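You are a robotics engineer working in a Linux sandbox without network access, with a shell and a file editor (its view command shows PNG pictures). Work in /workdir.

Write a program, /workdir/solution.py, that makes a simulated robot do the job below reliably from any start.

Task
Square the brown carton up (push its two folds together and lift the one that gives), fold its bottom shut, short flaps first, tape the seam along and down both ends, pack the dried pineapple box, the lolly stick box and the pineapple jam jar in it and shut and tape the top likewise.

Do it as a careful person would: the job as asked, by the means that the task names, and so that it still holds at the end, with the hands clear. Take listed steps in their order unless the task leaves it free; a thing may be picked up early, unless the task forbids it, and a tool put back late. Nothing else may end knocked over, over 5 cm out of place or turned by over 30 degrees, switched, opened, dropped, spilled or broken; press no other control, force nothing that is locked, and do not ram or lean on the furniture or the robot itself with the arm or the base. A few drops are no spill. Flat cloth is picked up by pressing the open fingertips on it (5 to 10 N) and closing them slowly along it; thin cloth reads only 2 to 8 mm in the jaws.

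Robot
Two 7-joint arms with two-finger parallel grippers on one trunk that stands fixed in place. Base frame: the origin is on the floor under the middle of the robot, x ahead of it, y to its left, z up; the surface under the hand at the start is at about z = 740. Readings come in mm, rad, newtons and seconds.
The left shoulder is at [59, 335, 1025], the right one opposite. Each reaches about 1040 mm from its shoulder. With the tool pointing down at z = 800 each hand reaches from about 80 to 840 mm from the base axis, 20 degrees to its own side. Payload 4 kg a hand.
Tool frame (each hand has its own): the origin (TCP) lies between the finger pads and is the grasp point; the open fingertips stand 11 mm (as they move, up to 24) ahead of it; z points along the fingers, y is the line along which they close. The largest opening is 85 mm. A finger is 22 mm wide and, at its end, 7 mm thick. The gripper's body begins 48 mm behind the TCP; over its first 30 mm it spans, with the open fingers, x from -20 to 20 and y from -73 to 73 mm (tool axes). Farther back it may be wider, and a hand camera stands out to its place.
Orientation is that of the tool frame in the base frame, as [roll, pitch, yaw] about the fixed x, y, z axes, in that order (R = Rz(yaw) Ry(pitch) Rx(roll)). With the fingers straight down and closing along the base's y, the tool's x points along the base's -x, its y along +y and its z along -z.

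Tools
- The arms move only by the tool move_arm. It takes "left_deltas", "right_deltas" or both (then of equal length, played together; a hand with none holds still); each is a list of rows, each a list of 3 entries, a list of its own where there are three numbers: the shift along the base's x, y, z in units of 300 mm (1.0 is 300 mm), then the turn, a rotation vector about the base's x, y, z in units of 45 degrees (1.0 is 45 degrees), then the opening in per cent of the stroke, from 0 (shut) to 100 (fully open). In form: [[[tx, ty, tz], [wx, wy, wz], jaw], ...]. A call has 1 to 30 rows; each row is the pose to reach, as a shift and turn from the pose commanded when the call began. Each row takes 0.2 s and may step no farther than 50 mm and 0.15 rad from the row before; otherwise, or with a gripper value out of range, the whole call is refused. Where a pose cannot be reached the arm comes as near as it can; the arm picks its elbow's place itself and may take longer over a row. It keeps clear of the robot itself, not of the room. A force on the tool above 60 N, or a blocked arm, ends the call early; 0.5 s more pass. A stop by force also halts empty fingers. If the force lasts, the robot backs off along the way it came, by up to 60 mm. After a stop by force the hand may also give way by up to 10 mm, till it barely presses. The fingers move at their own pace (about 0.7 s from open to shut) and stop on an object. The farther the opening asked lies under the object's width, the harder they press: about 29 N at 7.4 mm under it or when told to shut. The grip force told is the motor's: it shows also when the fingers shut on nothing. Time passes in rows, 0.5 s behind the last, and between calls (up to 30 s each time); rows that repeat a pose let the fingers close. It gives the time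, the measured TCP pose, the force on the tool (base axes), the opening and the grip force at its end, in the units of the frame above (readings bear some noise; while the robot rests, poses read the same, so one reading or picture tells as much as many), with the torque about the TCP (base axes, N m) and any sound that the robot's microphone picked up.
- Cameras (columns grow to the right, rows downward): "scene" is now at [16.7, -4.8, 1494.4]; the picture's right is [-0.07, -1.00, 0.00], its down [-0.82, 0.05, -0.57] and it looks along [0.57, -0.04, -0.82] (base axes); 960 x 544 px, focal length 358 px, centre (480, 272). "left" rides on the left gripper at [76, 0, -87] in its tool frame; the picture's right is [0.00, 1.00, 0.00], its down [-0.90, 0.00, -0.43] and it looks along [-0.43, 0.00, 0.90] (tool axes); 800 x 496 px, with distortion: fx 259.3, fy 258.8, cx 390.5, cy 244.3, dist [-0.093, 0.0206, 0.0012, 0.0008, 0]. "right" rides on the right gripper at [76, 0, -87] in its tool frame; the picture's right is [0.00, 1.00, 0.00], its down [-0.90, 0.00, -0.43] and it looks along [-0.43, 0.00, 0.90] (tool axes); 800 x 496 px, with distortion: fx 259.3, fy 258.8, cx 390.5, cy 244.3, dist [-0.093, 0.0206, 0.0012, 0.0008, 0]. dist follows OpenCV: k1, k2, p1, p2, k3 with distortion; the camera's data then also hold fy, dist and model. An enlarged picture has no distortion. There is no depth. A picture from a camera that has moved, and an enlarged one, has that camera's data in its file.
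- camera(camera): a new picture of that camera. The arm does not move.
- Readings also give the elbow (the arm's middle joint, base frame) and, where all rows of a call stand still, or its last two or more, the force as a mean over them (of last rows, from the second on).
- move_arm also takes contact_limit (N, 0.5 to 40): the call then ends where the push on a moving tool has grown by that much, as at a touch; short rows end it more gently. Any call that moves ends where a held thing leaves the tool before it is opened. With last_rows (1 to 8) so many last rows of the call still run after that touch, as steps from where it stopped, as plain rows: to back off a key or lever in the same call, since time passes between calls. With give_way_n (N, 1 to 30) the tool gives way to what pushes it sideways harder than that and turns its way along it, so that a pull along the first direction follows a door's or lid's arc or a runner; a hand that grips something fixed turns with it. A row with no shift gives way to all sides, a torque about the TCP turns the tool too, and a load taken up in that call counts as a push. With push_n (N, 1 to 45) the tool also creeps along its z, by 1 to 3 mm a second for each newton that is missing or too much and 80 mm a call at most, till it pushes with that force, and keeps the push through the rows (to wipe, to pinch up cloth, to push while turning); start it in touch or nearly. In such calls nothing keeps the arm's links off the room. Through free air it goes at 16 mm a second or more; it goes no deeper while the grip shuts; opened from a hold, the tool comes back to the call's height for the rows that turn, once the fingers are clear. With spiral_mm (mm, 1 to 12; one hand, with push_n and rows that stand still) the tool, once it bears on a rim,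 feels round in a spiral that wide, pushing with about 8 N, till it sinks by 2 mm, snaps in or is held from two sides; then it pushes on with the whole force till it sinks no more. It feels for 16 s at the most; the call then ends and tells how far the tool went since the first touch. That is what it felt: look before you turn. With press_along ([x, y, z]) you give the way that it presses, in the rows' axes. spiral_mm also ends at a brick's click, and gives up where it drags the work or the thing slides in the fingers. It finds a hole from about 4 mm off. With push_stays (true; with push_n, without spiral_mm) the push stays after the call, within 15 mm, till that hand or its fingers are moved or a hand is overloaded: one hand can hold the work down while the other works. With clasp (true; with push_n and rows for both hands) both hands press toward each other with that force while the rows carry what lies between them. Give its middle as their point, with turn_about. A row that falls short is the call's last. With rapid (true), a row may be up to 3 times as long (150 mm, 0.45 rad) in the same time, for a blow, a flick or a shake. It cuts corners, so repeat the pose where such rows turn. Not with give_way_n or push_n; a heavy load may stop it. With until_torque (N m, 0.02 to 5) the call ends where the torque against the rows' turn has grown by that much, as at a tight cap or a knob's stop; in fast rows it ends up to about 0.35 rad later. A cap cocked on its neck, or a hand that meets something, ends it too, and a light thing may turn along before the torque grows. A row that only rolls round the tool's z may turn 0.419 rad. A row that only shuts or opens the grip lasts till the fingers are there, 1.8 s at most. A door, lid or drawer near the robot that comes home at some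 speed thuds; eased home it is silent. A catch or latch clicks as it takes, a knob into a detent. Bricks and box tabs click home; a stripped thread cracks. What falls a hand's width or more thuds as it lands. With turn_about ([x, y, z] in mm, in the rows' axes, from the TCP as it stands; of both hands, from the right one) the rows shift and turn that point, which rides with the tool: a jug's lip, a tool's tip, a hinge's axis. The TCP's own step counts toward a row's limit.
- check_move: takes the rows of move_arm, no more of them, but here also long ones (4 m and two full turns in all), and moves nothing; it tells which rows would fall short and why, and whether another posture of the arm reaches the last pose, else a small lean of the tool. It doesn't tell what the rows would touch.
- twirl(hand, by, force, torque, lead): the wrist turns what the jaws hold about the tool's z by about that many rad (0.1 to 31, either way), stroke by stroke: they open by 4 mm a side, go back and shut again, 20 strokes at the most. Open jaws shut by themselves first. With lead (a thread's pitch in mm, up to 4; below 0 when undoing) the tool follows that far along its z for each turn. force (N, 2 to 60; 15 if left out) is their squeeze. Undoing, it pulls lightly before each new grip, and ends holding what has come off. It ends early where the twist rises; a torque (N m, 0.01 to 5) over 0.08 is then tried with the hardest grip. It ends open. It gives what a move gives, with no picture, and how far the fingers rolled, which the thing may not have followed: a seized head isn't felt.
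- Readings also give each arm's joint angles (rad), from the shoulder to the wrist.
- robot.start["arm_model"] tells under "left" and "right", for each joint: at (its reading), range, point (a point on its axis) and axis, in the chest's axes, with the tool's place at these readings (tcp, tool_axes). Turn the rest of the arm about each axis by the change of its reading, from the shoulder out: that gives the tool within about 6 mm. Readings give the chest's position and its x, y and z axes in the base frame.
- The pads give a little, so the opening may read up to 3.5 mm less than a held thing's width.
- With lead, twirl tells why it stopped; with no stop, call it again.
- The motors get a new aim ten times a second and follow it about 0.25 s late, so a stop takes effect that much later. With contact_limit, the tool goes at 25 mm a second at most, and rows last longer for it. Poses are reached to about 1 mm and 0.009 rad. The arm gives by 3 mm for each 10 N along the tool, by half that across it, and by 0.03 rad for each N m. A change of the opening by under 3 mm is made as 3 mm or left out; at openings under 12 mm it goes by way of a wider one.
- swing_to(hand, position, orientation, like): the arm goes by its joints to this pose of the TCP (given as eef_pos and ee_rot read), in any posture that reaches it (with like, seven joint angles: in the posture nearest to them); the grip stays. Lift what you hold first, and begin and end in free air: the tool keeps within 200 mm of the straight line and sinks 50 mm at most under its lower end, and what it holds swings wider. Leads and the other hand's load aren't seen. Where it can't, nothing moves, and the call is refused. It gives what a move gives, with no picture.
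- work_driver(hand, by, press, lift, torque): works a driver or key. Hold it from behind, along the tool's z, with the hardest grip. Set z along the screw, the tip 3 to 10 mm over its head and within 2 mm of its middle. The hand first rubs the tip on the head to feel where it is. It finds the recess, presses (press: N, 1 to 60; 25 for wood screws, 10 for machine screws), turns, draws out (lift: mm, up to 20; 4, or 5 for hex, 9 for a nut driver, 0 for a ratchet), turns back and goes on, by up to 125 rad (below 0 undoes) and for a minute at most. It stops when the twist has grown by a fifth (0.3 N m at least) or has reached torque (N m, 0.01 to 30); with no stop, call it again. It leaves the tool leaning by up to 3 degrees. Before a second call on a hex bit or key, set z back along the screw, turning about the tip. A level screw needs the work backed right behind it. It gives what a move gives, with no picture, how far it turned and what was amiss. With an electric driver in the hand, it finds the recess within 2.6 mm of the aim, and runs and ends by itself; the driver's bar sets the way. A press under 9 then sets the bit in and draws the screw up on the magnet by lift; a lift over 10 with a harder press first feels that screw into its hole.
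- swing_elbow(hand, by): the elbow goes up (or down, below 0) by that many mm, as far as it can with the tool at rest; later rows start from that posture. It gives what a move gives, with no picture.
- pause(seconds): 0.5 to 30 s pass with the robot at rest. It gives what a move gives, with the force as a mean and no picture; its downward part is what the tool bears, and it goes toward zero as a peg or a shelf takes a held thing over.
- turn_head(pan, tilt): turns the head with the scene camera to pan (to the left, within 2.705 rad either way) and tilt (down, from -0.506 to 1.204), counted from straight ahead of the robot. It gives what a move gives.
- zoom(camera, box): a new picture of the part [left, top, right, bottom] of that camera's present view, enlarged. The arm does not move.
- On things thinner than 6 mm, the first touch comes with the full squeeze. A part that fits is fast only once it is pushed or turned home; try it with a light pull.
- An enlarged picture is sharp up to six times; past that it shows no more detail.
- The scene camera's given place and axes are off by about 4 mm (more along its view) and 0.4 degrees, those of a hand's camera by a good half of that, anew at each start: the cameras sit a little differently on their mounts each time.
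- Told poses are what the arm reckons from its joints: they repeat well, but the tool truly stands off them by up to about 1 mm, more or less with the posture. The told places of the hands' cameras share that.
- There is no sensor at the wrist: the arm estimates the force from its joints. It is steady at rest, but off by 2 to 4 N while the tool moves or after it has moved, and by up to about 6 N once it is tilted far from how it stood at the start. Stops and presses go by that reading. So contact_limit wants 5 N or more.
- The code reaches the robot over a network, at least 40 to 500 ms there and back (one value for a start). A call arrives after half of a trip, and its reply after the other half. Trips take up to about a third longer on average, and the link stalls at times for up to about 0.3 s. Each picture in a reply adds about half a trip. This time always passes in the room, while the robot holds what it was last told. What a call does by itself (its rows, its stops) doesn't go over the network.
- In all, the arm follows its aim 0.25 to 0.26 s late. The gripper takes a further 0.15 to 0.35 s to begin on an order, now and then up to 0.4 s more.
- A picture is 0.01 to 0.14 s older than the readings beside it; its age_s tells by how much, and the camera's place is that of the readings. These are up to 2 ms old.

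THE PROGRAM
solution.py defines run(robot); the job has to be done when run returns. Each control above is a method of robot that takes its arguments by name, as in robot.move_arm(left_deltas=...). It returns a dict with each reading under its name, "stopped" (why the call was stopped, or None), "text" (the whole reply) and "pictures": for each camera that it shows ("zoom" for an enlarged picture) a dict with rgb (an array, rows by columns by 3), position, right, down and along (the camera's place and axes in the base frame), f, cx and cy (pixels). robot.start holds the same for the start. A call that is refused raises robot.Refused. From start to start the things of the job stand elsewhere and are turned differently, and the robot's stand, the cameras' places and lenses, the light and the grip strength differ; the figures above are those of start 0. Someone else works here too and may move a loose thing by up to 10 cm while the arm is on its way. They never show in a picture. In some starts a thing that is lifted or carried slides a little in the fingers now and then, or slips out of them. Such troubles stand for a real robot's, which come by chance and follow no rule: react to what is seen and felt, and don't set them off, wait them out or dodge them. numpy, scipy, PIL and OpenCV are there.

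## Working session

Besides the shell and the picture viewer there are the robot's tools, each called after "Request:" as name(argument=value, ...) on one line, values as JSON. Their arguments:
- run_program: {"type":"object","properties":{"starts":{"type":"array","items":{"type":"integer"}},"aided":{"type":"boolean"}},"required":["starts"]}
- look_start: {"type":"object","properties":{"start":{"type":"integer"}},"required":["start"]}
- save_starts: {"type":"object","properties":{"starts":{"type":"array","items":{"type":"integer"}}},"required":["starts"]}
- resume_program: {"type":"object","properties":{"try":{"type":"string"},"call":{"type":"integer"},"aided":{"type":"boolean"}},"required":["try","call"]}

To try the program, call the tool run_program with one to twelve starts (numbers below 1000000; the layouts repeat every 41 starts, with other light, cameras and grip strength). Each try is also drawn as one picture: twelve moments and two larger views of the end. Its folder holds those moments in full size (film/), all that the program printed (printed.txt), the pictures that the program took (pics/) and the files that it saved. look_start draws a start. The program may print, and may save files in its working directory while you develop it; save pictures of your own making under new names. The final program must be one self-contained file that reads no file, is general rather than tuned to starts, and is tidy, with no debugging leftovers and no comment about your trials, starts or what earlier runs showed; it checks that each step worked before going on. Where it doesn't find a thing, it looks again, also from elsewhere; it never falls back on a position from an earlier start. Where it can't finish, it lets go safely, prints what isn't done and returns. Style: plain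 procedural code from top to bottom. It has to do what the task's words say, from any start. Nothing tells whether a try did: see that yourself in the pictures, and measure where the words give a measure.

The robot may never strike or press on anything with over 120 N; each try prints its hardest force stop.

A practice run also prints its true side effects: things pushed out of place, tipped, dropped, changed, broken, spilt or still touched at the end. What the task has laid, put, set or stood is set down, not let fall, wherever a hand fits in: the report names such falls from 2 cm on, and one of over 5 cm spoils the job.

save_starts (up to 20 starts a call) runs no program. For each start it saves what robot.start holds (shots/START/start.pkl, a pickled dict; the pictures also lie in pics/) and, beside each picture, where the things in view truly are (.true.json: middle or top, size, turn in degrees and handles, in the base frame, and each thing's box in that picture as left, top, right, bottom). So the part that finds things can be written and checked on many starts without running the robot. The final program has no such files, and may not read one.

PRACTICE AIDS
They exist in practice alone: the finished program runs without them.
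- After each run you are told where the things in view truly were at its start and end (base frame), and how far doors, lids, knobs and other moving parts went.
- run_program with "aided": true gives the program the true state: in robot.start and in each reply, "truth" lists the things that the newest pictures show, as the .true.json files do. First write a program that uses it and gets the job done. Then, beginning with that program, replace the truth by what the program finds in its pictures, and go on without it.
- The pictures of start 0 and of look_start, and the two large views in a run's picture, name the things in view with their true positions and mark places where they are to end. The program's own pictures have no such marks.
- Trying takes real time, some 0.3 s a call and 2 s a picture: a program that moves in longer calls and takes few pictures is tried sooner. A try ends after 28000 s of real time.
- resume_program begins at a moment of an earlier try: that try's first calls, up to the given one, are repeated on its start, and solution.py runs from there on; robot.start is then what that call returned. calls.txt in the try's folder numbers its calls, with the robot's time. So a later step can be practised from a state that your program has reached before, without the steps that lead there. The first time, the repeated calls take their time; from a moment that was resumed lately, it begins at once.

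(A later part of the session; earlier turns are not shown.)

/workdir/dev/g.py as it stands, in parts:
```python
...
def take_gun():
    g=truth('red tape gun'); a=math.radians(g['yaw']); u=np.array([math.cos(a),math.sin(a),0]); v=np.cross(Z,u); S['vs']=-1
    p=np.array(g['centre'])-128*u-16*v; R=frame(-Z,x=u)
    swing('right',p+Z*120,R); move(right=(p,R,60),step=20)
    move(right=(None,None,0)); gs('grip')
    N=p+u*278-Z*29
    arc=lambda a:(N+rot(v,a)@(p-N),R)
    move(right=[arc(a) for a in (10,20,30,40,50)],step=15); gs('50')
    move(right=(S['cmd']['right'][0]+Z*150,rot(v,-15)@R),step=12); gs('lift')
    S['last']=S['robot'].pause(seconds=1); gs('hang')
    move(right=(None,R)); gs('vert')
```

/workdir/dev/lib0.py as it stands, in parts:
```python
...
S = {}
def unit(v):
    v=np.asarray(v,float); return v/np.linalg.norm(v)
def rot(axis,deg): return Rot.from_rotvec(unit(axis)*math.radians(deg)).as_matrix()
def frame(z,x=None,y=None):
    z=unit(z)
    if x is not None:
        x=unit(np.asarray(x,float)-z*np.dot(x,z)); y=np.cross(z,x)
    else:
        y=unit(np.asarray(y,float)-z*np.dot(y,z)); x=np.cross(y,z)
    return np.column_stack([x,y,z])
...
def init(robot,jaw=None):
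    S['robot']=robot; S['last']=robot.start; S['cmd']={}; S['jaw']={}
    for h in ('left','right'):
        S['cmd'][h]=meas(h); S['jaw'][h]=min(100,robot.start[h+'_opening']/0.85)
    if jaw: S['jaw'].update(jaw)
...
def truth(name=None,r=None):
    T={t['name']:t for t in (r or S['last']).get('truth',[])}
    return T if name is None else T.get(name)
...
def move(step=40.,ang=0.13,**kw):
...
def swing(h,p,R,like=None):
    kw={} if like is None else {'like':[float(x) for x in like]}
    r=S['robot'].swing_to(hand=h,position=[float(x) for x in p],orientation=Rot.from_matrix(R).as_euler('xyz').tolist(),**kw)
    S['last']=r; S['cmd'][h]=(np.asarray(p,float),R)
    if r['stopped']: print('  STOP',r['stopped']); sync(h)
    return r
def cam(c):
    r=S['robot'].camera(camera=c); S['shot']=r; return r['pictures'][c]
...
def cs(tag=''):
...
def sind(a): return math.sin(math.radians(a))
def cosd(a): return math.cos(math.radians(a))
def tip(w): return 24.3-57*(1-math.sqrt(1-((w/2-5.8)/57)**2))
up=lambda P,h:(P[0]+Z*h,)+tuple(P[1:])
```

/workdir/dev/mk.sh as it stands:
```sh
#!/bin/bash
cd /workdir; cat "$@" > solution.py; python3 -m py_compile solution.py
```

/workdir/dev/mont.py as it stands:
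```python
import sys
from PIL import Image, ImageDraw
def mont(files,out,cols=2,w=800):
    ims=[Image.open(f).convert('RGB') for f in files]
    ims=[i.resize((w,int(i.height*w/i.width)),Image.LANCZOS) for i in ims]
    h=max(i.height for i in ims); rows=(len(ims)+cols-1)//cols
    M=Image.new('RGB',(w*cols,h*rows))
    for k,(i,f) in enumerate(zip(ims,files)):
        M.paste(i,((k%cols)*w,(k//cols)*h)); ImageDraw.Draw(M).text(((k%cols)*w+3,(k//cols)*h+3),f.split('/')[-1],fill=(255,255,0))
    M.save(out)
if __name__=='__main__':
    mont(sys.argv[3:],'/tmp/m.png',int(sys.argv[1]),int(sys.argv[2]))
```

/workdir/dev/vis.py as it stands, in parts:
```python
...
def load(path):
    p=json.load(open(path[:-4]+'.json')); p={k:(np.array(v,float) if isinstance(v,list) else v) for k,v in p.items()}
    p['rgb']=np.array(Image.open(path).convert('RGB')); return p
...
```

Request:
resume_program(try="014_start38", call=18, aided=true)

```text
start 38: the program ran to its end; ended at 81 s after 17 calls; force stops 0; side effects: none; picture: runs/017_start38/film.png
truly, at the start (base frame, mm): brown carton middle [451.0, -170.0, 742.0], turned -90.0 degrees; dried pineapple box middle [455.0, 149.0, 764.0], turned 103.0 degrees; brown carton inside top [408.0, -170.0, 823.0], turned -90.0 degrees; lolly stick box middle [538.0, 168.0, 759.0], turned 103.0 degrees; pineapple jam jar middle [377.0, 132.0, 774.0], turned 103.0 degrees; teal goods tray middle [460.0, 150.0, 745.0], turned 103.0 degrees; brown carton back wall middle [451.0, -330.0, 751.0], turned to 178.0 degrees (shut 90.0, open 0.0); brown carton back top flap middle [539.0, -330.0, 751.0], turned to 0.0 degrees (shut 90.0, open 0.0); brown carton back bottom flap middle [362.0, -330.0, 751.0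], turned to 0.0 degrees (shut 90.0, open 0.0); brown carton left wall middle [451.0, -140.0, 748.0], turned to 2.0 degrees (shut 90.0, open 0.0); brown carton front top flap middle [539.0, -170.0, 742.0], turned to 0.0 degrees (shut 90.0, open 0.0); brown carton left top flap middle [535.0, -140.0, 748.0], turned to 0.0 degrees (shut 90.0, open 0.0); brown carton front bottom flap middle [362.0, -170.0, 742.0], turned to 0.0 degrees (shut 90.0, open 0.0); brown carton left bottom flap middle [366.0, -140.0, 748.0], turned to 0.0 degrees (shut 90.0, open 0.0); carton leaflet middle [810.0, -250.0, 873.0], turned -90.0 degrees; red tape gun middle [460.0, -590.0, 769.0], turned 10.0 degrees
truly, at the end (base frame, mm): brown carton middle [366.0, -210.0, 869.0], turned -89.0 degrees; dried pineapple box middle [455.0, 149.0, 764.0], turned 103.0 degrees; brown carton inside top [448.0, -209.0, 911.0], turned -89.0 degrees; lolly stick box middle [538.0, 168.0, 759.0], turned 103.0 degrees; pineapple jam jar middle [377.0, 132.0, 774.0], turned 103.0 degrees; brown carton right bottom flap middle [449.0, -323.0, 954.0], turned to -0.0 degrees (shut 90.0, open 0.0); brown carton left bottom flap middle [446.0, -99.0, 954.0], turned to -0.0 degrees (shut 90.0, open 0.0); brown carton right wall middle [449.0, -323.0, 869.0], turned to 88.4 degrees (shut 90.0, open 0.0); brown carton left wall middle [446.0, -99.0, 869.0], turned to 88.4 degrees (shut 90.0, open 0.0); brown carton back bottom flap middle [530.0, -212.0, 958.0], turned to 0.0 degrees (shut 90.0, open 0.0); brown carton front bottom flap middle [366.0, -210.0, 958.0], turned to 0.0 degrees (shut 90.0, open 0.0); brown carton back wall middle [530.0, -212.0, 869.0], turned to 91.6 degrees (shut 90.0, open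 0.0); brown carton right top flap middle [449.0, -323.0, 784.0], turned to -0.0 degrees (shut 90.0, open 0.0); brown carton left top flap middle [446.0, -99.0, 784.0], turned to -0.0 degrees (shut 90.0, open 0.0); red tape gun middle [460.0, -590.0, 769.0], turned 10.0 degrees; brown carton back top flap middle [528.0, -212.0, 780.0], turned to 1.8 degrees (shut 90.0, open 0.0)
truly, parts that move: brown carton back wall turns from 90 (shut) to 0 (open) degrees: 178 at the start, 49.6 to 178 on the way, 91.6 at the end; brown carton back top flap turns from 90 (shut) to 0 (open) degrees: 0 at the start, 0 to 3.3 on the way, 1.8 at the end; brown carton back bottom flap turns from 90 (shut) to 0 (open) degrees: 0 at the start, 0 to 0 on the way, 0 at the end; brown carton left wall turns from 90 (shut) to 0 (open) degrees: 2 at the start, 2 to 130.4 on the way, 88.4 at the end; brown carton front top flap turns from 90 (shut) to 0 (open) degrees: 0 at the start, 0 to 0.5 on the way, 0.5 at the end; brown carton left top flap turns from 90 (shut) to 0 (open) degrees: 0 at the start, 0 to 0 on the way, -0 at the end; brown carton front bottom flap turns from 90 (shut) to 0 (open) degrees: 0 at the start, 0 to 0 on the way, 0 at the end; brown carton left bottom flap turns from 90 (shut) to 0 (open) degrees: 0 at the start, 0 to 0 on the way, -0 at the end
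:70 |l [ 449.5 -166.7  822.2] F[ 1.2  3.9 -2.7] |r [ 449.7 -540.7  821.7] F[3.6 1.4 2. ] 
a t59.7 c[450.0, -317.0, 742.0] yaw-90.0 tilt0 z[740.0, 743.0] lw:70 |l [ 449.5 -192.2  822.1] F[ 0.8  2.8 -1.5] |r [ 449.4 -488.4  822.7] F[2.8 0.4 0.8] 
b t61.4 c[450.0, -318.0, 742.0] yaw-89.0 tilt0 z[740.0, 744.0] lw:85 |l [ 449.7 -190.   825.4] F[ 0.3  5.1 -1.2] |r [ 449.6 -460.9  825.7] F[ 3.8 -2.5  1.4] 
clasp t63.4 c[453.0, -321.0, 742.0] yaw-90.0 tilt0 z[740.0, 744.0] lw:90 |l [ 451.6 -186.7  823.9] F[-0.2 13.6 -2. ] |r [ 450.2 -454.9  826. ] F[  2.  -12.5   1.5] 
lift t65.2 c[452.0, -320.0, 816.0] yaw-90.0 tilt0 z[814.0, 818.0] lw:90 |l [ 451.8 -186.8  897.2] F[ 0.  15.  -2.8] |r [ 449.9 -453.6  900.2] F[  1.5 -10.6  -0.4] 
  STOP stopped in row 30 (right hand): the held thing left the tool; the commanded pose is now the measured one
turned t74.1 c[368.0, -208.0, 889.0] yaw-90.0 tilt93 z[837.0, 941.0] lw:87 |l [455.3 -78.3 900.5] F[-1.  17.2 -2.6] |r [ 452.9 -344.8  900.7] F[  2.6 -16.1  -1.8] 
down t76.8 c[367.0, -210.0, 869.0] yaw-89.0 tilt90 z[821.0, 917.0] btf:3 lw:89 |l [455.  -78.1 875.8] F[-2.1 19.8  8.6] |r [ 453.1 -343.7  874.3] F[  2.4 -14.5   8.3] 
  STOP stopped in row 3 (left hand): the held thing left the tool; the commanded pose is now the measured one
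free t79.0 c[366.0, -210.0, 869.0] yaw-89.0 tilt90 z[821.0, 917.0] btf:2 lw:88 |l [452.5 -47.3 869.8] F[-1.6  1.  -2.2] |r [ 452.4 -375.6  869.6] F[3.  0.6 0.1] 
end t81.0 c[366.0, -210.0, 869.0] yaw-89.0 tilt90 z[821.0, 917.0] btf:2 lw:88 |l [ 451.9  -17.2 1070. ] F[-0.9 -0.3 -1.7] |r [ 451.8 -404.7 1070.1] F[ 1.7  0.7 -0.3] 
{'brown carton': (None, [366.0, -210.0, 869.0]), 'brown carton inside': (None, None), 'brown carton right bottom flap': ([449.0, -323.0, 913.0], [449.0, -323.0, 954.0]), 'brown carton left bottom flap': ([446.0, -99.0, 913.0], [446.0, -99.0, 954.0]), 'brown carton right wall': ([369.0, -320.0, 869.0], [449.0, -323.0, 869.0]), 'brown carton left wall': ([526.0, -102.0, 869.0], [446.0, -99.0, 869.0]), 'brown carton back bottom flap': ([530.0, -212.0, 917.0], [530.0, -212.0, 958.0]), 'brown carton front bottom flap': ([366.0, -210.0, 917.0], [366.0, -210.0, 958.0]), 'brown carton back wall': ([529.0, -322.0, 869.0], [530.0, -212.0, 869.0]), 'brown carton left top flap': ([446.0, -99.0, 825.0], [446.0, -99.0, 784.0]), 'brown carton back top flap': ([530.0, -212.0, 821.0], [528.0, -212.0, 780.0]), 'brown carton front top flap': ([366.0, -210.0, 821.0], [366.0, -210.0, 780.0])}
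```

```bash
cd /workdir; python3 dev/mont.py 2 800 $(ls runs/017_start38/pics/*.png | tail -3) runs/017_start38/film/11*; tail -3 runs/017_start38/calls.txt
```

```text
33 79.0 s move_arm
34 81.0 s move_arm
35 81.1 s camera
```

View /tmp/m.png

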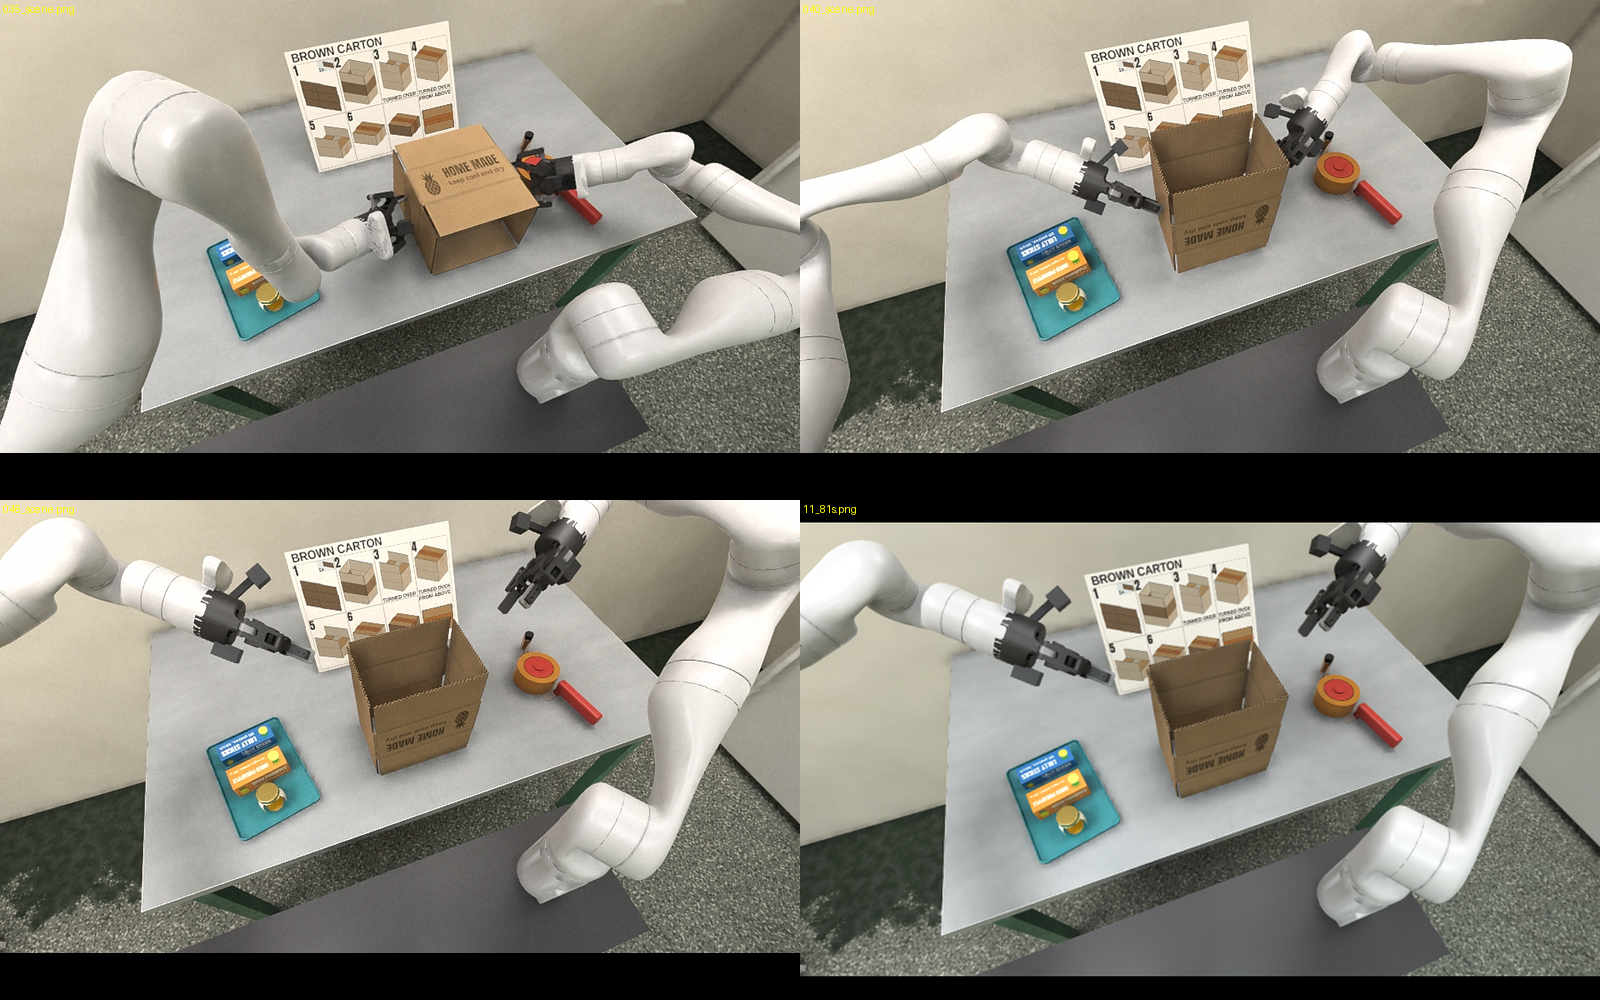

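```bash
cd /workdir
cat > dev/c.py <<'EOF'
def box():
    T=truth(); c=T['brown carton']; a=math.radians(c['yaw']); ex=np.array([math.cos(a),math.sin(a),0]); ey=np.cross(Z,ex)
    P=np.array(c['centre'],float); i=np.array(T['brown carton inside']['top'],float)
    if (i-P)@ey<0: ex,ey=-ex,-ey
    c=P+ey*82; 
    if ex[1]>0: ex,ey=-ex,-ey
    return c,ex,ey
def flap_pose(H,out,a,r,t,gap=0,jaw=0):
    d=-out*sind(a)+Z*cosd(a); n=out*cosd(a)+Z*sind(a)
    z=-out*sind(t)-Z*cosd(t); R=frame(z,x=out)
    k=np.clip((a-(90-t))/15,-1,1)
    corner=H+d*r+n*(1.75+gap)
    return corner-R[:,0]*11*k-z*24.3,R,jaw
EOF
cat > dev/e6.py <<'EOF'
def run(robot):
    init(robot); cam('scene'); c,ex,ey=box(); print(c,ex)
    F=lambda sg,a,gap=0:flap_pose(c+sg*ex*112+Z*44,sg*ex,a,60,25,gap)
    for h,sg in (('left',-1),('right',1)):
        P=F(sg,0,20); swing(h,P[0]+Z*60,P[1]); print(S['last'][h+'_joint angles'])
    move(left=F(-1,0,20),right=F(1,0,20),step=15)
    def go(As,**k): move(left=[F(-1,a) for a in As],right=[F(1,a) for a in As],step=10,**k); cs(As[-1])
    def off():
        move(left=up(S['cmd']['left'],90),right=up(S['cmd']['right'],90),step=15); cs('off')
    go([0,15,30,45]); go([60,75,90]); cam('scene'); go([75,60,45,30,15,0]); cs('back')
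    go([15,30,45,60,75,90,105,120]); go([130]); cam('scene'); go([140]); go([148]); go([135,120,105,90,75,60,45]); off(); cam('scene')
    S['last']=robot.pause(seconds=20); cs('later')
EOF
dev/mk.sh dev/lib0.py dev/c.py dev/e6.py
```

```text
(no output)
```

Request:
resume_program(try="017_start38", call=35, aided=true)

```text
start 38: the program ran to its end; ended at 143 s after 17 calls; force stops 0; side effects: none; picture: runs/018_start38/film.png
truly, at the start (base frame, mm): brown carton middle [451.0, -170.0, 742.0], turned -90.0 degrees; dried pineapple box middle [455.0, 149.0, 764.0], turned 103.0 degrees; brown carton inside top [408.0, -170.0, 823.0], turned -90.0 degrees; lolly stick box middle [538.0, 168.0, 759.0], turned 103.0 degrees; pineapple jam jar middle [377.0, 132.0, 774.0], turned 103.0 degrees; teal goods tray middle [460.0, 150.0, 745.0], turned 103.0 degrees; brown carton back wall middle [451.0, -330.0, 751.0], turned to 178.0 degrees (shut 90.0, open 0.0); brown carton back top flap middle [539.0, -330.0, 751.0], turned to 0.0 degrees (shut 90.0, open 0.0); brown carton back bottom flap middle [362.0, -330.0, 751.0], turned to 0.0 degrees (shut 90.0, open 0.0); brown carton left wall middle [451.0, -140.0, 748.0], turned to 2.0 degrees (shut 90.0, open 0.0); brown carton front top flap middle [539.0, -170.0, 742.0], turned to 0.0 degrees (shut 90.0, open 0.0); brown carton left top flap middle [535.0, -140.0, 748.0], turned to 0.0 degrees (shut 90.0, open 0.0); brown carton front bottom flap middle [362.0, -170.0, 742.0], turned to 0.0 degrees (shut 90.0, open 0.0); brown carton left bottom flap middle [366.0, -140.0, 748.0], turned to 0.0 degrees (shut 90.0, open 0.0); carton leaflet middle [810.0, -250.0, 873.0], turned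 -90.0 degrees; red tape gun middle [460.0, -590.0, 769.0], turned 10.0 degrees
truly, at the end (base frame, mm): brown carton middle [367.0, -202.0, 869.0], turned -91.0 degrees; dried pineapple box middle [455.0, 149.0, 764.0], turned 103.0 degrees; brown carton inside top [448.0, -203.0, 911.0], turned -91.0 degrees; lolly stick box middle [538.0, 168.0, 759.0], turned 103.0 degrees; pineapple jam jar middle [377.0, 132.0, 774.0], turned 103.0 degrees; brown carton right bottom flap middle [449.0, -278.0, 922.0], turned to 77.5 degrees (shut 90.0, open 0.0); brown carton left bottom flap middle [448.0, -134.0, 923.0], turned to 76.5 degrees (shut 90.0, open 0.0); brown carton back bottom flap middle [531.0, -211.0, 958.0], turned to -1.2 degrees (shut 90.0, open 0.0); brown carton front bottom flap middle [366.0, -202.0, 958.0], turned to -1.3 degrees (shut 90.0, open 0.0); brown carton right wall middle [447.0, -318.0, 869.0], turned to 87.6 degrees (shut 90.0, open 0.0); brown carton left wall middle [450.0, -94.0, 869.0], turned to 87.6 degrees (shut 90.0, open 0.0); brown carton back wall middle [530.0, -211.0, 869.0], turned to 92.4 degrees (shut 90.0, open 0.0); brown carton right top flap middle [447.0, -318.0, 784.0], turned to -0.0 degrees (shut 90.0, open 0.0); brown carton left top flap middle [450.0, -94.0, 784.0], turned to -0.0 degrees (shut 90.0, open 0.0); brown carton back top flap middle [530.0, -211.0, 780.0], turned to 0.5 degrees (shut 90.0, open 0.0); brown carton front top flap middle [367.0, -202.0, 780.0], turned to 1.0 degrees (shut 90.0, open 0.0)
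truly, parts that move: brown carton back wall turns from 90 (shut) to 0 (open) degrees: 178 at the start, 90.4 to 178 on the way, 92.4 at the end; brown carton back top flap turns from 90 (shut) to 0 (open) degrees: 0 at the start, 0 to 2.5 on the way, 0.5 at the end; brown carton back bottom flap turns from 90 (shut) to 0 (open) degrees: 0 at the start, -1.2 to 0 on the way, -1.2 at the end; brown carton left wall turns from 90 (shut) to 0 (open) degrees: 2 at the start, 2 to 89.6 on the way, 87.6 at the end; brown carton front top flap turns from 90 (shut) to 0 (open) degrees: 0 at the start, 0 to 1.9 on the way, 1 at the end; brown carton left top flap turns from 90 (shut) to 0 (open) degrees: 0 at the start, 0 to 0 on the way, -0 at the end; brown carton front bottom flap turns from 90 (shut) to 0 (open) degrees: 0 at the start, -1.3 to 0 on the way, -1.3 at the end; brown carton left bottom flap turns from 90 (shut) to 0 (open) degrees: 0 at the start, 0 to 146.2 on the way, 76.5 at the end
[ 449.  -206.1  869. ] [ 0. -1.  0.]
[-0.094, 0.651, -1.218, 1.454, -2.73, -1.059, 0.469]
[-0.087, 0.323, 0.414, 1.578, -0.504, 1.517, -0.948]
45 t105.0 c[367.0, -200.0, 869.0] yaw-90.0 tilt90 z[821.0, 917.0] ftf:2 lbf:43 lw:86 rbf:42 |l [ 446.3 -113.5  975. ] F[-1.4  8.3  2.4] |r [ 453.1 -299.2  975.3] F[ 2.9 -4.8  2. ] 
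90 t106.8 c[367.0, -202.0, 869.0] yaw-91.0 tilt90 z[821.0, 917.0] lbf:88 lw:88 rbf:88 |l [ 447.4 -153.7  943.1] F[-0.9  4.5  3.3] |r [ 451.1 -258.3  942.9] F[ 3.4 -2.1  4.5] 
0 t110.0 c[366.0, -201.0, 869.0] yaw-91.0 tilt90 z[821.0, 917.0] ftf:2 lbf:44 lw:88 rbf:44 |l [443.9 -72.2 990.6] F[-0.1 -0.4 -0.7] |r [ 453.4 -340.4  990.7] F[ 1.4  0.5 -0.4] 
back t110.0 c[366.0, -201.0, 869.0] yaw-91.0 tilt90 z[821.0, 917.0] ftf:2 lbf:44 lw:88 rbf:44 |l [443.9 -72.2 990.6] F[-0.1 -0.4 -0.7] |r [ 453.4 -340.4  990.7] F[ 1.4  0.5 -0.4] 
120 t113.9 c[366.0, -201.0, 869.0] yaw-91.0 tilt90 z[821.0, 917.0] lbf:118 lw:87 rbf:119 |l [ 446.6 -147.9  912.6] F[ 0.9 -0.3  2.6] |r [ 450.7 -264.5  911.8] F[0.5 1.3 2.7] 
130 t114.9 c[366.0, -201.0, 869.0] yaw-90.0 tilt90 z[821.0, 917.0] lbf:127 lw:87 rbf:129 |l [ 446.5 -142.4  904.1] F[ 0.5 -3.1  3.5] |r [ 450.9 -269.4  903.1] F[1.7 1.9 3.4] 
140 t116.1 c[366.0, -200.0, 869.0] yaw-90.0 tilt90 z[821.0, 917.0] lbf:138 lw:86 rbf:139 |l [ 445.6 -134.1  895.3] F[-0.3 -1.4  0.4] |r [ 450.9 -277.1  895.1] F[2.9 5.5 0.2] 
148 t116.9 c[366.0, -200.0, 869.0] yaw-90.0 tilt90 z[821.0, 917.0] lbf:146 lw:86 rbf:148 |l [ 446.  -127.8  890.1] F[ 0.6 -2.3  0.5] |r [ 451.4 -284.5  889.7] F[1.6 3.9 1.3] 
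45 t120.4 c[367.0, -202.0, 869.0] yaw-91.0 tilt90 z[821.0, 917.0] lbf:76 lw:88 rbf:78 |l [ 445.6 -115.1  974.1] F[-1.2  0.3 -3. ] |r [ 451.8 -296.8  974.3] F[ 2.2  1.3 -0.4] 
off t122.2 c[367.0, -202.0, 869.0] yaw-91.0 tilt90 z[821.0, 917.0] lbf:76 lw:88 rbf:78 |l [ 445.4 -115.4 1065.2] F[ 0.3  2.2 -1.2] |r [ 452.6 -297.  1064.6] F[ 2.7  0.3 -1.7] 
later t143.0 c[367.0, -202.0, 869.0] yaw-91.0 tilt90 z[821.0, 917.0] lbf:76 lw:88 rbf:78 |l [ 445.7 -115.4 1064.6] F[ 0.4  1.9 -1.4] |r [ 452.5 -297.2 1064. ] F[ 2.7  0.2 -1.7]
```

```bash
cd /workdir
tail -2 runs/018_start38/calls.txt
python3 - <<'EOF'
s=open('/workdir/dev/g.py').read()
s=s.replace("p=np.array(g['centre'])-128*u-16*v","p=np.array(g['centre'])-128*u-16*v+Z*18").replace("N=p+u*278-Z*29","N=p+u*278-Z*47")
s=s.replace("rot(v,-15)@R","rot(v,-3)@R")
open('/workdir/dev/g.py','w').write(s)
EOF
cat >> dev/c.py <<'EOF'
def hold_pose(P,ex,ey,psi,lean=48,w=85):
    l=-ey*cosd(psi)-ex*sind(psi); z=-l*sind(lean)-Z*cosd(lean); R=frame(z,x=Z)
    return P-z*tip(w)+R[:,0]*11,R,w/.85
EOF
cat > dev/e7.py <<'EOF'
def run(robot):
    init(robot,{'left':0,'right':0}); cam('scene'); c,ex,ey=box(); print(c,ex)
    F=lambda sg,a,gap=0:flap_pose(c+sg*ey*82+Z*48,sg*ey,a,55,25,gap)
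    for h,sg in (('right',1),('left',-1)):
        P=F(sg,0,20); swing(h,P[0]+Z*70,P[1]); print(S['last'][h+'_joint angles'])
    move(left=F(-1,0,20),right=F(1,0,20),step=15)
    def go(As,**k): move(left=[F(-1,a) for a in As],right=[F(1,a) for a in As],step=10,**k); cs(As[-1])
    go([0,15,30,45]); go([60,75,90]); cam('scene'); go([96]); go([75,60,45,30])
    move(left=up(S['cmd']['left'],70),right=up(S['cmd']['right'],70),step=20); cs('off')
    swing('right',[450,-560,1050],frame(-Z,x=[1,0,0])); move(right=(None,None,60))
    cam('scene'); c,ex,ey=box(); A=c+ex*45+Z*49.75
    P=hold_pose(A+Z*110,ex,ey,72); swing('left',*P[:2]); print(S['last']['left_joint angles'])
    move(left=[P,hold_pose(A+Z*48,ex,ey,72)],step=15); cs('48')
    move(left=[hold_pose(A+Z*36,ex,ey,62),hold_pose(A+Z*22,ex,ey,35)],step=6,ang=0.08); cs('22')
    move(left=hold_pose(A,ex,ey,35),step=6); cs('0')
    move(left=hold_pose(A-Z*4,ex,ey,35),step=6); cs('-4'); cam('scene'); cam('left')
    take_gun(); cam('right'); cam('scene'); print(box())
EOF
dev/mk.sh dev/lib0.py dev/c.py dev/g.py dev/e7.py
```

```text
51 122.3 s camera
52 143.0 s pause
```

Request:
resume_program(try="018_start38", call=51, aided=true)

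```text
start 38: the program crashed; ended at 123 s after 2 calls; force stops 0; side effects: none; picture: runs/019_start38/film.png
truly, at the start (base frame, mm): brown carton middle [451.0, -170.0, 742.0], turned -90.0 degrees; dried pineapple box middle [455.0, 149.0, 764.0], turned 103.0 degrees; brown carton inside top [408.0, -170.0, 823.0], turned -90.0 degrees; lolly stick box middle [538.0, 168.0, 759.0], turned 103.0 degrees; pineapple jam jar middle [377.0, 132.0, 774.0], turned 103.0 degrees; teal goods tray middle [460.0, 150.0, 745.0], turned 103.0 degrees; brown carton back wall middle [451.0, -330.0, 751.0], turned to 178.0 degrees (shut 90.0, open 0.0); brown carton back top flap middle [539.0, -330.0, 751.0], turned to 0.0 degrees (shut 90.0, open 0.0); brown carton back bottom flap middle [362.0, -330.0, 751.0], turned to 0.0 degrees (shut 90.0, open 0.0); brown carton left wall middle [451.0, -140.0, 748.0], turned to 2.0 degrees (shut 90.0, open 0.0); brown carton front top flap middle [539.0, -170.0, 742.0], turned to 0.0 degrees (shut 90.0, open 0.0); brown carton left top flap middle [535.0, -140.0, 748.0], turned to 0.0 degrees (shut 90.0, open 0.0); brown carton front bottom flap middle [362.0, -170.0, 742.0], turned to 0.0 degrees (shut 90.0, open 0.0); brown carton left bottom flap middle [366.0, -140.0, 748.0], turned to 0.0 degrees (shut 90.0, open 0.0); carton leaflet middle [810.0, -250.0, 873.0], turned -90.0 degrees; red tape gun middle [460.0, -590.0, 769.0], turned 10.0 degrees
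truly, at the end (base frame, mm): brown carton middle [367.0, -202.0, 869.0], turned -91.0 degrees; dried pineapple box middle [455.0, 149.0, 764.0], turned 103.0 degrees; brown carton inside top [448.0, -203.0, 911.0], turned -91.0 degrees; lolly stick box middle [538.0, 168.0, 759.0], turned 103.0 degrees; pineapple jam jar middle [377.0, 132.0, 774.0], turned 103.0 degrees; brown carton right bottom flap middle [449.0, -278.0, 922.0], turned to 77.5 degrees (shut 90.0, open 0.0); brown carton left bottom flap middle [448.0, -134.0, 923.0], turned to 76.5 degrees (shut 90.0, open 0.0); brown carton back bottom flap middle [531.0, -211.0, 958.0], turned to -1.2 degrees (shut 90.0, open 0.0); brown carton front bottom flap middle [366.0, -202.0, 958.0], turned to -1.3 degrees (shut 90.0, open 0.0); brown carton right wall middle [447.0, -318.0, 869.0], turned to 87.6 degrees (shut 90.0, open 0.0); brown carton left wall middle [450.0, -94.0, 869.0], turned to 87.6 degrees (shut 90.0, open 0.0); brown carton back wall middle [530.0, -211.0, 869.0], turned to 92.4 degrees (shut 90.0, open 0.0); brown carton right top flap middle [447.0, -318.0, 784.0], turned to -0.0 degrees (shut 90.0, open 0.0); brown carton left top flap middle [450.0, -94.0, 784.0], turned to -0.0 degrees (shut 90.0, open 0.0); brown carton back top flap middle [530.0, -211.0, 780.0], turned to 0.5 degrees (shut 90.0, open 0.0); brown carton front top flap middle [367.0, -202.0, 780.0], turned to 1.0 degrees (shut 90.0, open 0.0)
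truly, parts that move: brown carton back wall turns from 90 (shut) to 0 (open) degrees: 178 at the start, 92.4 to 178 on the way, 92.4 at the end; brown carton back top flap turns from 90 (shut) to 0 (open) degrees: 0 at the start, 0 to 1.5 on the way, 0.5 at the end; brown carton back bottom flap turns from 90 (shut) to 0 (open) degrees: 0 at the start, -1.2 to 0 on the way, -1.2 at the end; brown carton left wall turns from 90 (shut) to 0 (open) degrees: 2 at the start, 2 to 87.6 on the way, 87.6 at the end; brown carton front top flap turns from 90 (shut) to 0 (open) degrees: 0 at the start, 0 to 1.9 on the way, 1 at the end; brown carton left top flap turns from 90 (shut) to 0 (open) degrees: 0 at the start, 0 to 0 on the way, -0 at the end; brown carton front bottom flap turns from 90 (shut) to 0 (open) degrees: 0 at the start, -1.3 to 0 on the way, -1.3 at the end; brown carton left bottom flap turns from 90 (shut) to 0 (open) degrees: 0 at the start, 0 to 146.2 on the way, 76.5 at the end
[ 449.  -203.4  869. ] [-0. -1.  0.]
Traceback (most recent call last):
  File "solution.py", line 162, in run
    P=F(sg,0,20); swing(h,P[0]+Z*70,P[1]); print(S['last'][h+'_joint angles'])
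                  ~~~~~^^^^^^^^^^^^^^^^^^
  File "solution.py", line 84, in swing
    r=S['robot'].swing_to(hand=h,position=[float(x) for x in p],orientation=Rot.from_matrix(R).as_euler('xyz').tolist(),**kw)
Refused: it found no way there; nothing moved
```

```bash
cd /workdir; cat >> dev/c.py <<'EOF'
def long_pose(c,ex,ey,sg,a,gap=0,r=55):
    out=sg*ey; d=-out*sind(a)+Z*cosd(a); n=out*cosd(a)+Z*sind(a)
    z=unit(-out*.4-ex*sg*.4-Z); R=frame(z,x=ey)
    corner=c+out*82+Z*48+d*r+n*(1.75+gap)
    k=np.clip(R[:,0]@n*4,-1,1); m=np.clip(R[:,1]@n*4,-1,1)
    return corner+R[:,0]*11*k+R[:,1]*6*m-z*24.3,R,0
EOF
python3 - <<'EOF'
s=open('/workdir/dev/e7.py').read()
s=s.replace("flap_pose(c+sg*ey*82+Z*48,sg*ey,a,55,25,gap)","long_pose(c,ex,ey,sg,a,gap)")
s=s.replace("""    for h,sg in (('right',1),('left',-1)):
        P=F(sg,0,20); swing(h,P[0]+Z*70,P[1]); print(S['last'][h+'_joint angles'])
""","""    move(left=up(F(-1,0,20),70),right=up(F(1,0,20),70)); print(S['last']['left_joint angles'],S['last']['right_joint angles'])
""")
s=s.replace("swing('right',[450,-560,1050],frame(-Z,x=[1,0,0])); move(right=(None,None,60))","move(right=([450,-560,1050],frame(-Z,x=[1,0,0]),60))")
s=s.replace("swing('left',*P[:2])","move(left=P)")
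open('/workdir/dev/e7.py','w').write(s)
EOF
dev/mk.sh dev/lib0.py dev/c.py dev/g.py dev/e7.py
```

```text
(no output)
```

Request:
resume_program(try="018_start38", call=51, aided=true)

```text
start 38: the program crashed; ended at 151 s after 18 calls; force stops 0; side effects: order carton front bottom is still touched; picture: runs/020_start38/film.png
truly, at the start (base frame, mm): brown carton middle [451.0, -170.0, 742.0], turned -90.0 degrees; dried pineapple box middle [455.0, 149.0, 764.0], turned 103.0 degrees; brown carton inside top [408.0, -170.0, 823.0], turned -90.0 degrees; lolly stick box middle [538.0, 168.0, 759.0], turned 103.0 degrees; pineapple jam jar middle [377.0, 132.0, 774.0], turned 103.0 degrees; teal goods tray middle [460.0, 150.0, 745.0], turned 103.0 degrees; brown carton back wall middle [451.0, -330.0, 751.0], turned to 178.0 degrees (shut 90.0, open 0.0); brown carton back top flap middle [539.0, -330.0, 751.0], turned to 0.0 degrees (shut 90.0, open 0.0); brown carton back bottom flap middle [362.0, -330.0, 751.0], turned to 0.0 degrees (shut 90.0, open 0.0); brown carton left wall middle [451.0, -140.0, 748.0], turned to 2.0 degrees (shut 90.0, open 0.0); brown carton front top flap middle [539.0, -170.0, 742.0], turned to 0.0 degrees (shut 90.0, open 0.0); brown carton left top flap middle [535.0, -140.0, 748.0], turned to 0.0 degrees (shut 90.0, open 0.0); brown carton front bottom flap middle [362.0, -170.0, 742.0], turned to 0.0 degrees (shut 90.0, open 0.0); brown carton left bottom flap middle [366.0, -140.0, 748.0], turned to 0.0 degrees (shut 90.0, open 0.0); carton leaflet middle [810.0, -250.0, 873.0], turned -90.0 degrees; red tape gun middle [460.0, -590.0, 769.0], turned 10.0 degrees
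truly, at the end (base frame, mm): brown carton middle [451.0, -231.0, 861.0], turned -142.0 degrees; dried pineapple box middle [455.0, 149.0, 764.0], turned 103.0 degrees; brown carton inside top [488.0, -278.0, 931.0], turned -142.0 degrees; lolly stick box middle [538.0, 168.0, 759.0], turned 103.0 degrees; pineapple jam jar middle [377.0, 132.0, 774.0], turned 103.0 degrees; brown carton right bottom flap middle [427.0, -323.0, 942.0], turned to 76.8 degrees (shut 90.0, open 0.0); brown carton right wall middle [408.0, -362.0, 892.0], turned to 87.6 degrees (shut 90.0, open 0.0); brown carton front bottom flap middle [430.0, -205.0, 943.0], turned to -1.2 degrees (shut 90.0, open 0.0); brown carton back bottom flap middle [519.0, -328.0, 1005.0], turned to 0.4 degrees (shut 90.0, open 0.0); brown carton left bottom flap middle [539.0, -231.0, 941.0], turned to 76.2 degrees (shut 90.0, open 0.0); brown carton back wall middle [540.0, -354.0, 922.0], turned to 92.4 degrees (shut 90.0, open 0.0); brown carton right top flap middle [427.0, -387.0, 813.0], turned to 0.0 degrees (shut 90.0, open 0.0); brown carton front top flap middle [471.0, -256.0, 778.0], turned to -1.8 degrees (shut 90.0, open 0.0); brown carton back top flap middle [558.0, -377.0, 839.0], turned to 5.4 degrees (shut 90.0, open 0.0); brown carton left top flap middle [603.0, -248.0, 813.0], turned to -0.0 degrees (shut 90.0, open 0.0); red tape gun middle [460.0, -590.0, 769.0], turned 10.0 degrees
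truly, parts that move: brown carton back wall turns from 90 (shut) to 0 (open) degrees: 178 at the start, 90.1 to 178 on the way, 92.4 at the end; brown carton back top flap turns from 90 (shut) to 0 (open) degrees: 0 at the start, 0 to 5.5 on the way, 5.4 at the end; brown carton back bottom flap turns from 90 (shut) to 0 (open) degrees: 0 at the start, -1.2 to 12.3 on the way, 0.4 at the end; brown carton left wall turns from 90 (shut) to 0 (open) degrees: 2 at the start, 2 to 89.9 on the way, 87.6 at the end; brown carton front top flap turns from 90 (shut) to 0 (open) degrees: 0 at the start, -4 to 1 on the way, -1.8 at the end; brown carton left top flap turns from 90 (shut) to 0 (open) degrees: 0 at the start, 0 to 0 on the way, -0 at the end; brown carton front bottom flap turns from 90 (shut) to 0 (open) degrees: 0 at the start, -1.4 to 12.4 on the way, -1.2 at the end; brown carton left bottom flap turns from 90 (shut) to 0 (open) degrees: 0 at the start, 0 to 77.6 on the way, 76.2 at the end
:4 fbf:10 ftf:-3 lbf:78 lw:90 rbf:78 |l [ 385.4 -212.5  970.9] F[-6.5  2.3 -3. ] |r [ 572.8 -212.5  963.8] F[7.6 1.3 0.1] 
  STOP stopped in row 8 (right hand): the arm was blocked; the commanded pose is now the measured one
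30 t135.7 c[393.0, -220.0, 869.0] yaw-85.0 tilt90 z[821.0, 917.0] bbf:6 btf:5 fbf:8 ftf:-3 lbf:78 lw:89 rbf:78 |l [ 379.3 -216.1  970.9] F[-5.8  1.9 -1.5] |r [ 567.8 -212.4  960.9] F[ 4.8  0.1 -1.5] 
off t137.2 c[393.0, -221.0, 938.0] yaw-85.0 tilt90 z[890.0, 986.0] bbf:6 btf:5 fbf:8 ftf:-3 lbf:78 lw:89 rbf:77 |l [ 378.8 -217.1 1040.2] F[-4.3  2.1 -1.8] |r [ 567.5 -213.  1030.3] F[ 6.7  1.5 -2.6] 
  OFF left [-28.1  56.8  -2.5] 1.008 [-1.1  1.1 -0.5] ['left hand out of reach, approached as far as the arm can: row 12 (row 12: joint 7 at its end (1 is at the shoulder); short by 8.0 mm and 0.122 rad)']
[0.387, 1.48, -2.192, 1.082, -1.658, -1.37, 3.058]
  OFF left [-28.2  56.6  -1.9] 1.007 [-1.3 -0.4 -1.4] []
48 t145.5 c[468.0, -246.0, 869.0] yaw-162.0 tilt86 z[821.0, 917.0] btf:5 ftf:-2 lbf:76 lw:88 rbf:77 |l [ 426.9 -291.9  980.3] F[-1.3 -0.4 -1.4] |r [ 448.1 -559.7 1049.5] F[ 1.2 -0.4 -0.4] 
  OFF left [-27.7  56.7  -2. ] 1.009 [-1.6  2.2  0.2] []
22 t147.9 c[451.0, -230.0, 864.0] yaw-146.0 tilt71 z[817.0, 910.0] btf:5 ftf:-2 lbf:76 lw:88 rbf:77 |l [ 427.1 -291.5  954.2] F[-1.6  2.2  0.2] |r [ 448.1 -559.8 1049.4] F[ 1.2 -0.3 -0.4] 
  OFF left [-27.8  57.2   0.4] 1.007 [-1.   3.1  2.7] []
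0 t149.3 c[451.0, -232.0, 861.0] yaw-142.0 tilt68 z[816.0, 906.0] btf:5 ftf:-2 lbf:76 lw:88 rbf:77 |l [ 427.  -291.   934.6] F[-1.   3.1  2.7] |r [ 448.  -559.7 1049.5] F[ 1.1 -0.3  0.1] 
  OFF left [-28.3  58.2   3.3] 1.006 [-1.   2.9  6.4] []
-4 t150.2 c[451.0, -231.0, 861.0] yaw-142.0 tilt68 z[816.0, 906.0] btf:5 ftf:-2 lbf:76 lw:88 rbf:77 |l [ 426.5 -290.   933.5] F[-1.   2.9  6.4] |r [ 447.9 -559.6 1049.6] F[ 1.2 -0.2  0.1] 
Traceback (most recent call last):
  File "solution.py", line 179, in run
    take_gun(); cam('right'); cam('scene'); print(box())
    ~~~~~~~~^^
  File "solution.py", line 154, in take_gun
    g=truth('red tape gun'); a=math.radians(g['yaw']); u=np.array([math.cos(a),math.sin(a),0]); v=np.cross(Z,u); S['vs']=-1
                                            ~^^^^^^^
TypeError: 'NoneType' object is not subscriptable
```

```bash
cd /workdir; cut -c1-260 runs/020_start38/printed.txt | head -12; python3 dev/mont.py 2 800 runs/020_start38/film/0[1-4]*; cat runs/020_start38/calls.txt | tail -18 | head -8; grep -o '"arm_model.*' /dev/null; python3 -c "
import pickle
s=pickle.load(open('shots/0/start.pkl','rb')); print(s['arm_model'])"
```

```text
[ 449.  -203.4  869. ] [-0. -1.  0.]
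[0.506, 0.618, -1.199, 1.494, -2.115, -1.138, 1.237] [0.023, 0.81, 0.031, 0.721, -0.415, 1.965, -0.035]
45 t129.7 c[367.0, -212.0, 869.0] yaw-89.0 tilt90 z[821.0, 917.0] bbf:12 btf:4 fbf:12 ftf:-2 lbf:77 lw:90 rbf:78 |l [ 360.3 -204.5  987.9] F[-32.8  13.7  15.9] |r [ 537.4 -211.   989.2] F[33.3 -4.3 20. ] 
  STOP stopped in row 5 (right hand): the arm was blocked; the commanded pose is now the measured one
90 t131.2 c[389.0, -212.0, 869.0] yaw-89.0 tilt90 z[821.0, 917.0] bbf:8 btf:4 fbf:12 ftf:-4 lbf:78 lw:90 rbf:78 |l [ 378.7 -208.   981.7] F[-5.9  2.9  2.4] |r [ 563.1 -210.8  970.1] F[ 6.6  2.5 -0.7] 
  STOP stopped in row 8 (right hand): the arm was blocked (hand on something outside); the commanded pose is now the measured one
96 t133.6 c[399.0, -216.0, 869.0] yaw-87.0 tilt89 z[821.0, 918.0] bbf:7 btf:4 fbf:10 ftf:-3 lbf:78 lw:90 rbf:78 |l [ 385.4 -212.5  970.9] F[-6.5  2.3 -3. ] |r [ 572.8 -212.5  963.8] F[7.6 1.3 0.1] 
  STOP stopped in row 8 (right hand): the arm was blocked; the commanded pose is now the measured one
30 t135.7 c[393.0, -220.0, 869.0] yaw-85.0 tilt90 z[821.0, 917.0] bbf:6 btf:5 fbf:8 ftf:-3 lbf:78 lw:89 rbf:78 |l [ 379.3 -216.1  970.9] F[-5.8  1.9 -1.5] |r [ 567.8 -212.4  960.9] F[ 4.8  0.1 -1.5] 
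off t137.2 c[393.0, -221.0, 938.0] yaw-85.0 tilt90 z[890.0, 986.0] bbf:6 btf:5 fbf:8 ftf:-3 lbf:78 lw:89 rbf:77 |l [ 378.8 -217.1 1040.2] F[-4.3  2.1 -1.8] |r [ 567.5 -213.  1030.3] F[ 6.7  1.5 -2.6] 
  OFF left [-28.1  56.8  -2.5] 1.008 [-1.1  1.1 -0.5] ['left hand out of reach, approached as far as the arm can: row 12 (row 12: joint 7 at its end (1 is at the shoulder); short by 8.0 mm and 0.122 rad)']
[0.387, 1.48, -2.192, 1.082, -1.658, -1.37, 3.058]
52 122.5 s camera
53 125.8 s move_arm
54 127.5 s move_arm
55 129.7 s move_arm
56 131.2 s move_arm
57 131.3 s camera
58 133.6 s move_arm
59 135.7 s move_arm
{'left': {'at': [-0.18448, 0.52622, -0.82519, 1.36153, 0.38118, 1.41651, 2.51293], 'range': [[-3.05433, 3.05433], [-2.19911, 2.19911], [-3.05433, 3.05433], [0.03491, 2.53073], [-3.05433, 3.05433], [-2.04204, 2.04204], [-3.05433, 3.05433]], 'point': [[60.0, 330.0, -128.4], [59.0, 335.3, 0.0], [161.7, 360.9, 181.9], [262.4, 375.3, 366.2], [425.6, 249.0, 336.5], [510.1, 187.2, 320.2], [509.9, 186.8, 152.8]], 'axis': [[0.0, 0.0, -1.0], [-0.1834, 0.983, 0.0], [0.4937, 0.0921, 0.8647], [0.5001, 0.7834, -0.369], [0.7985, -0.5821, -0.1537], [0.5889, 0.8082, -0.0015], [-0.0009, -0.0012, -1.0]], 'slides': [False, False, False, False, False, False, False], 'tcp': [509.7, 186.7, 10.7], 'tool_axes': [[-1.0, 0.0011, 0.0009], [0.0011, 1.0, -0.0012], [-0.0009, -0.0012, -1.0]]}, 'right': {'at': [0.7292, 0.48642, 1.24704, 1.50116, -0.4585, 1.48405, -2.61887], 'range': [[-3.05433, 3.05433], [-2.19911, 2.19911], [-3.05433, 3.05433], [0.03491, 2.53073], [-3.05433, 3.05433], [-2.04204, 2.04204], [-3.05433, 3.05433]], 'point': [[60.0, -330.0, -128.4], [63.6, -334.0, 0.0], [141.2, -273.2, 186.0], [217.2, -202.6, 369.1], [399.8, -301.1, 348.2], [491.3, -353.6, 339.0], [491.2, -353.8, 171.5]],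 'axis': [[0.0, 0.0, 1.0], [-0.6663, 0.7457, 0.0], [-0.3486, -0.3115, -0.884], [0.413, 0.7956, -0.4432], [-0.8636, 0.4967, 0.0869], [0.4984, 0.8669, -0.0027], [0.0015, 0.0022, 1.0]], 'slides': [False, False, False, False, False, False, False], 'tcp': [491.0, -354.1, 29.5], 'tool_axes': [[-1.0, -0.0009, 0.0015], [-0.0009, 1.0, -0.0022], [-0.0015, -0.0022, -1.0]]}}
```

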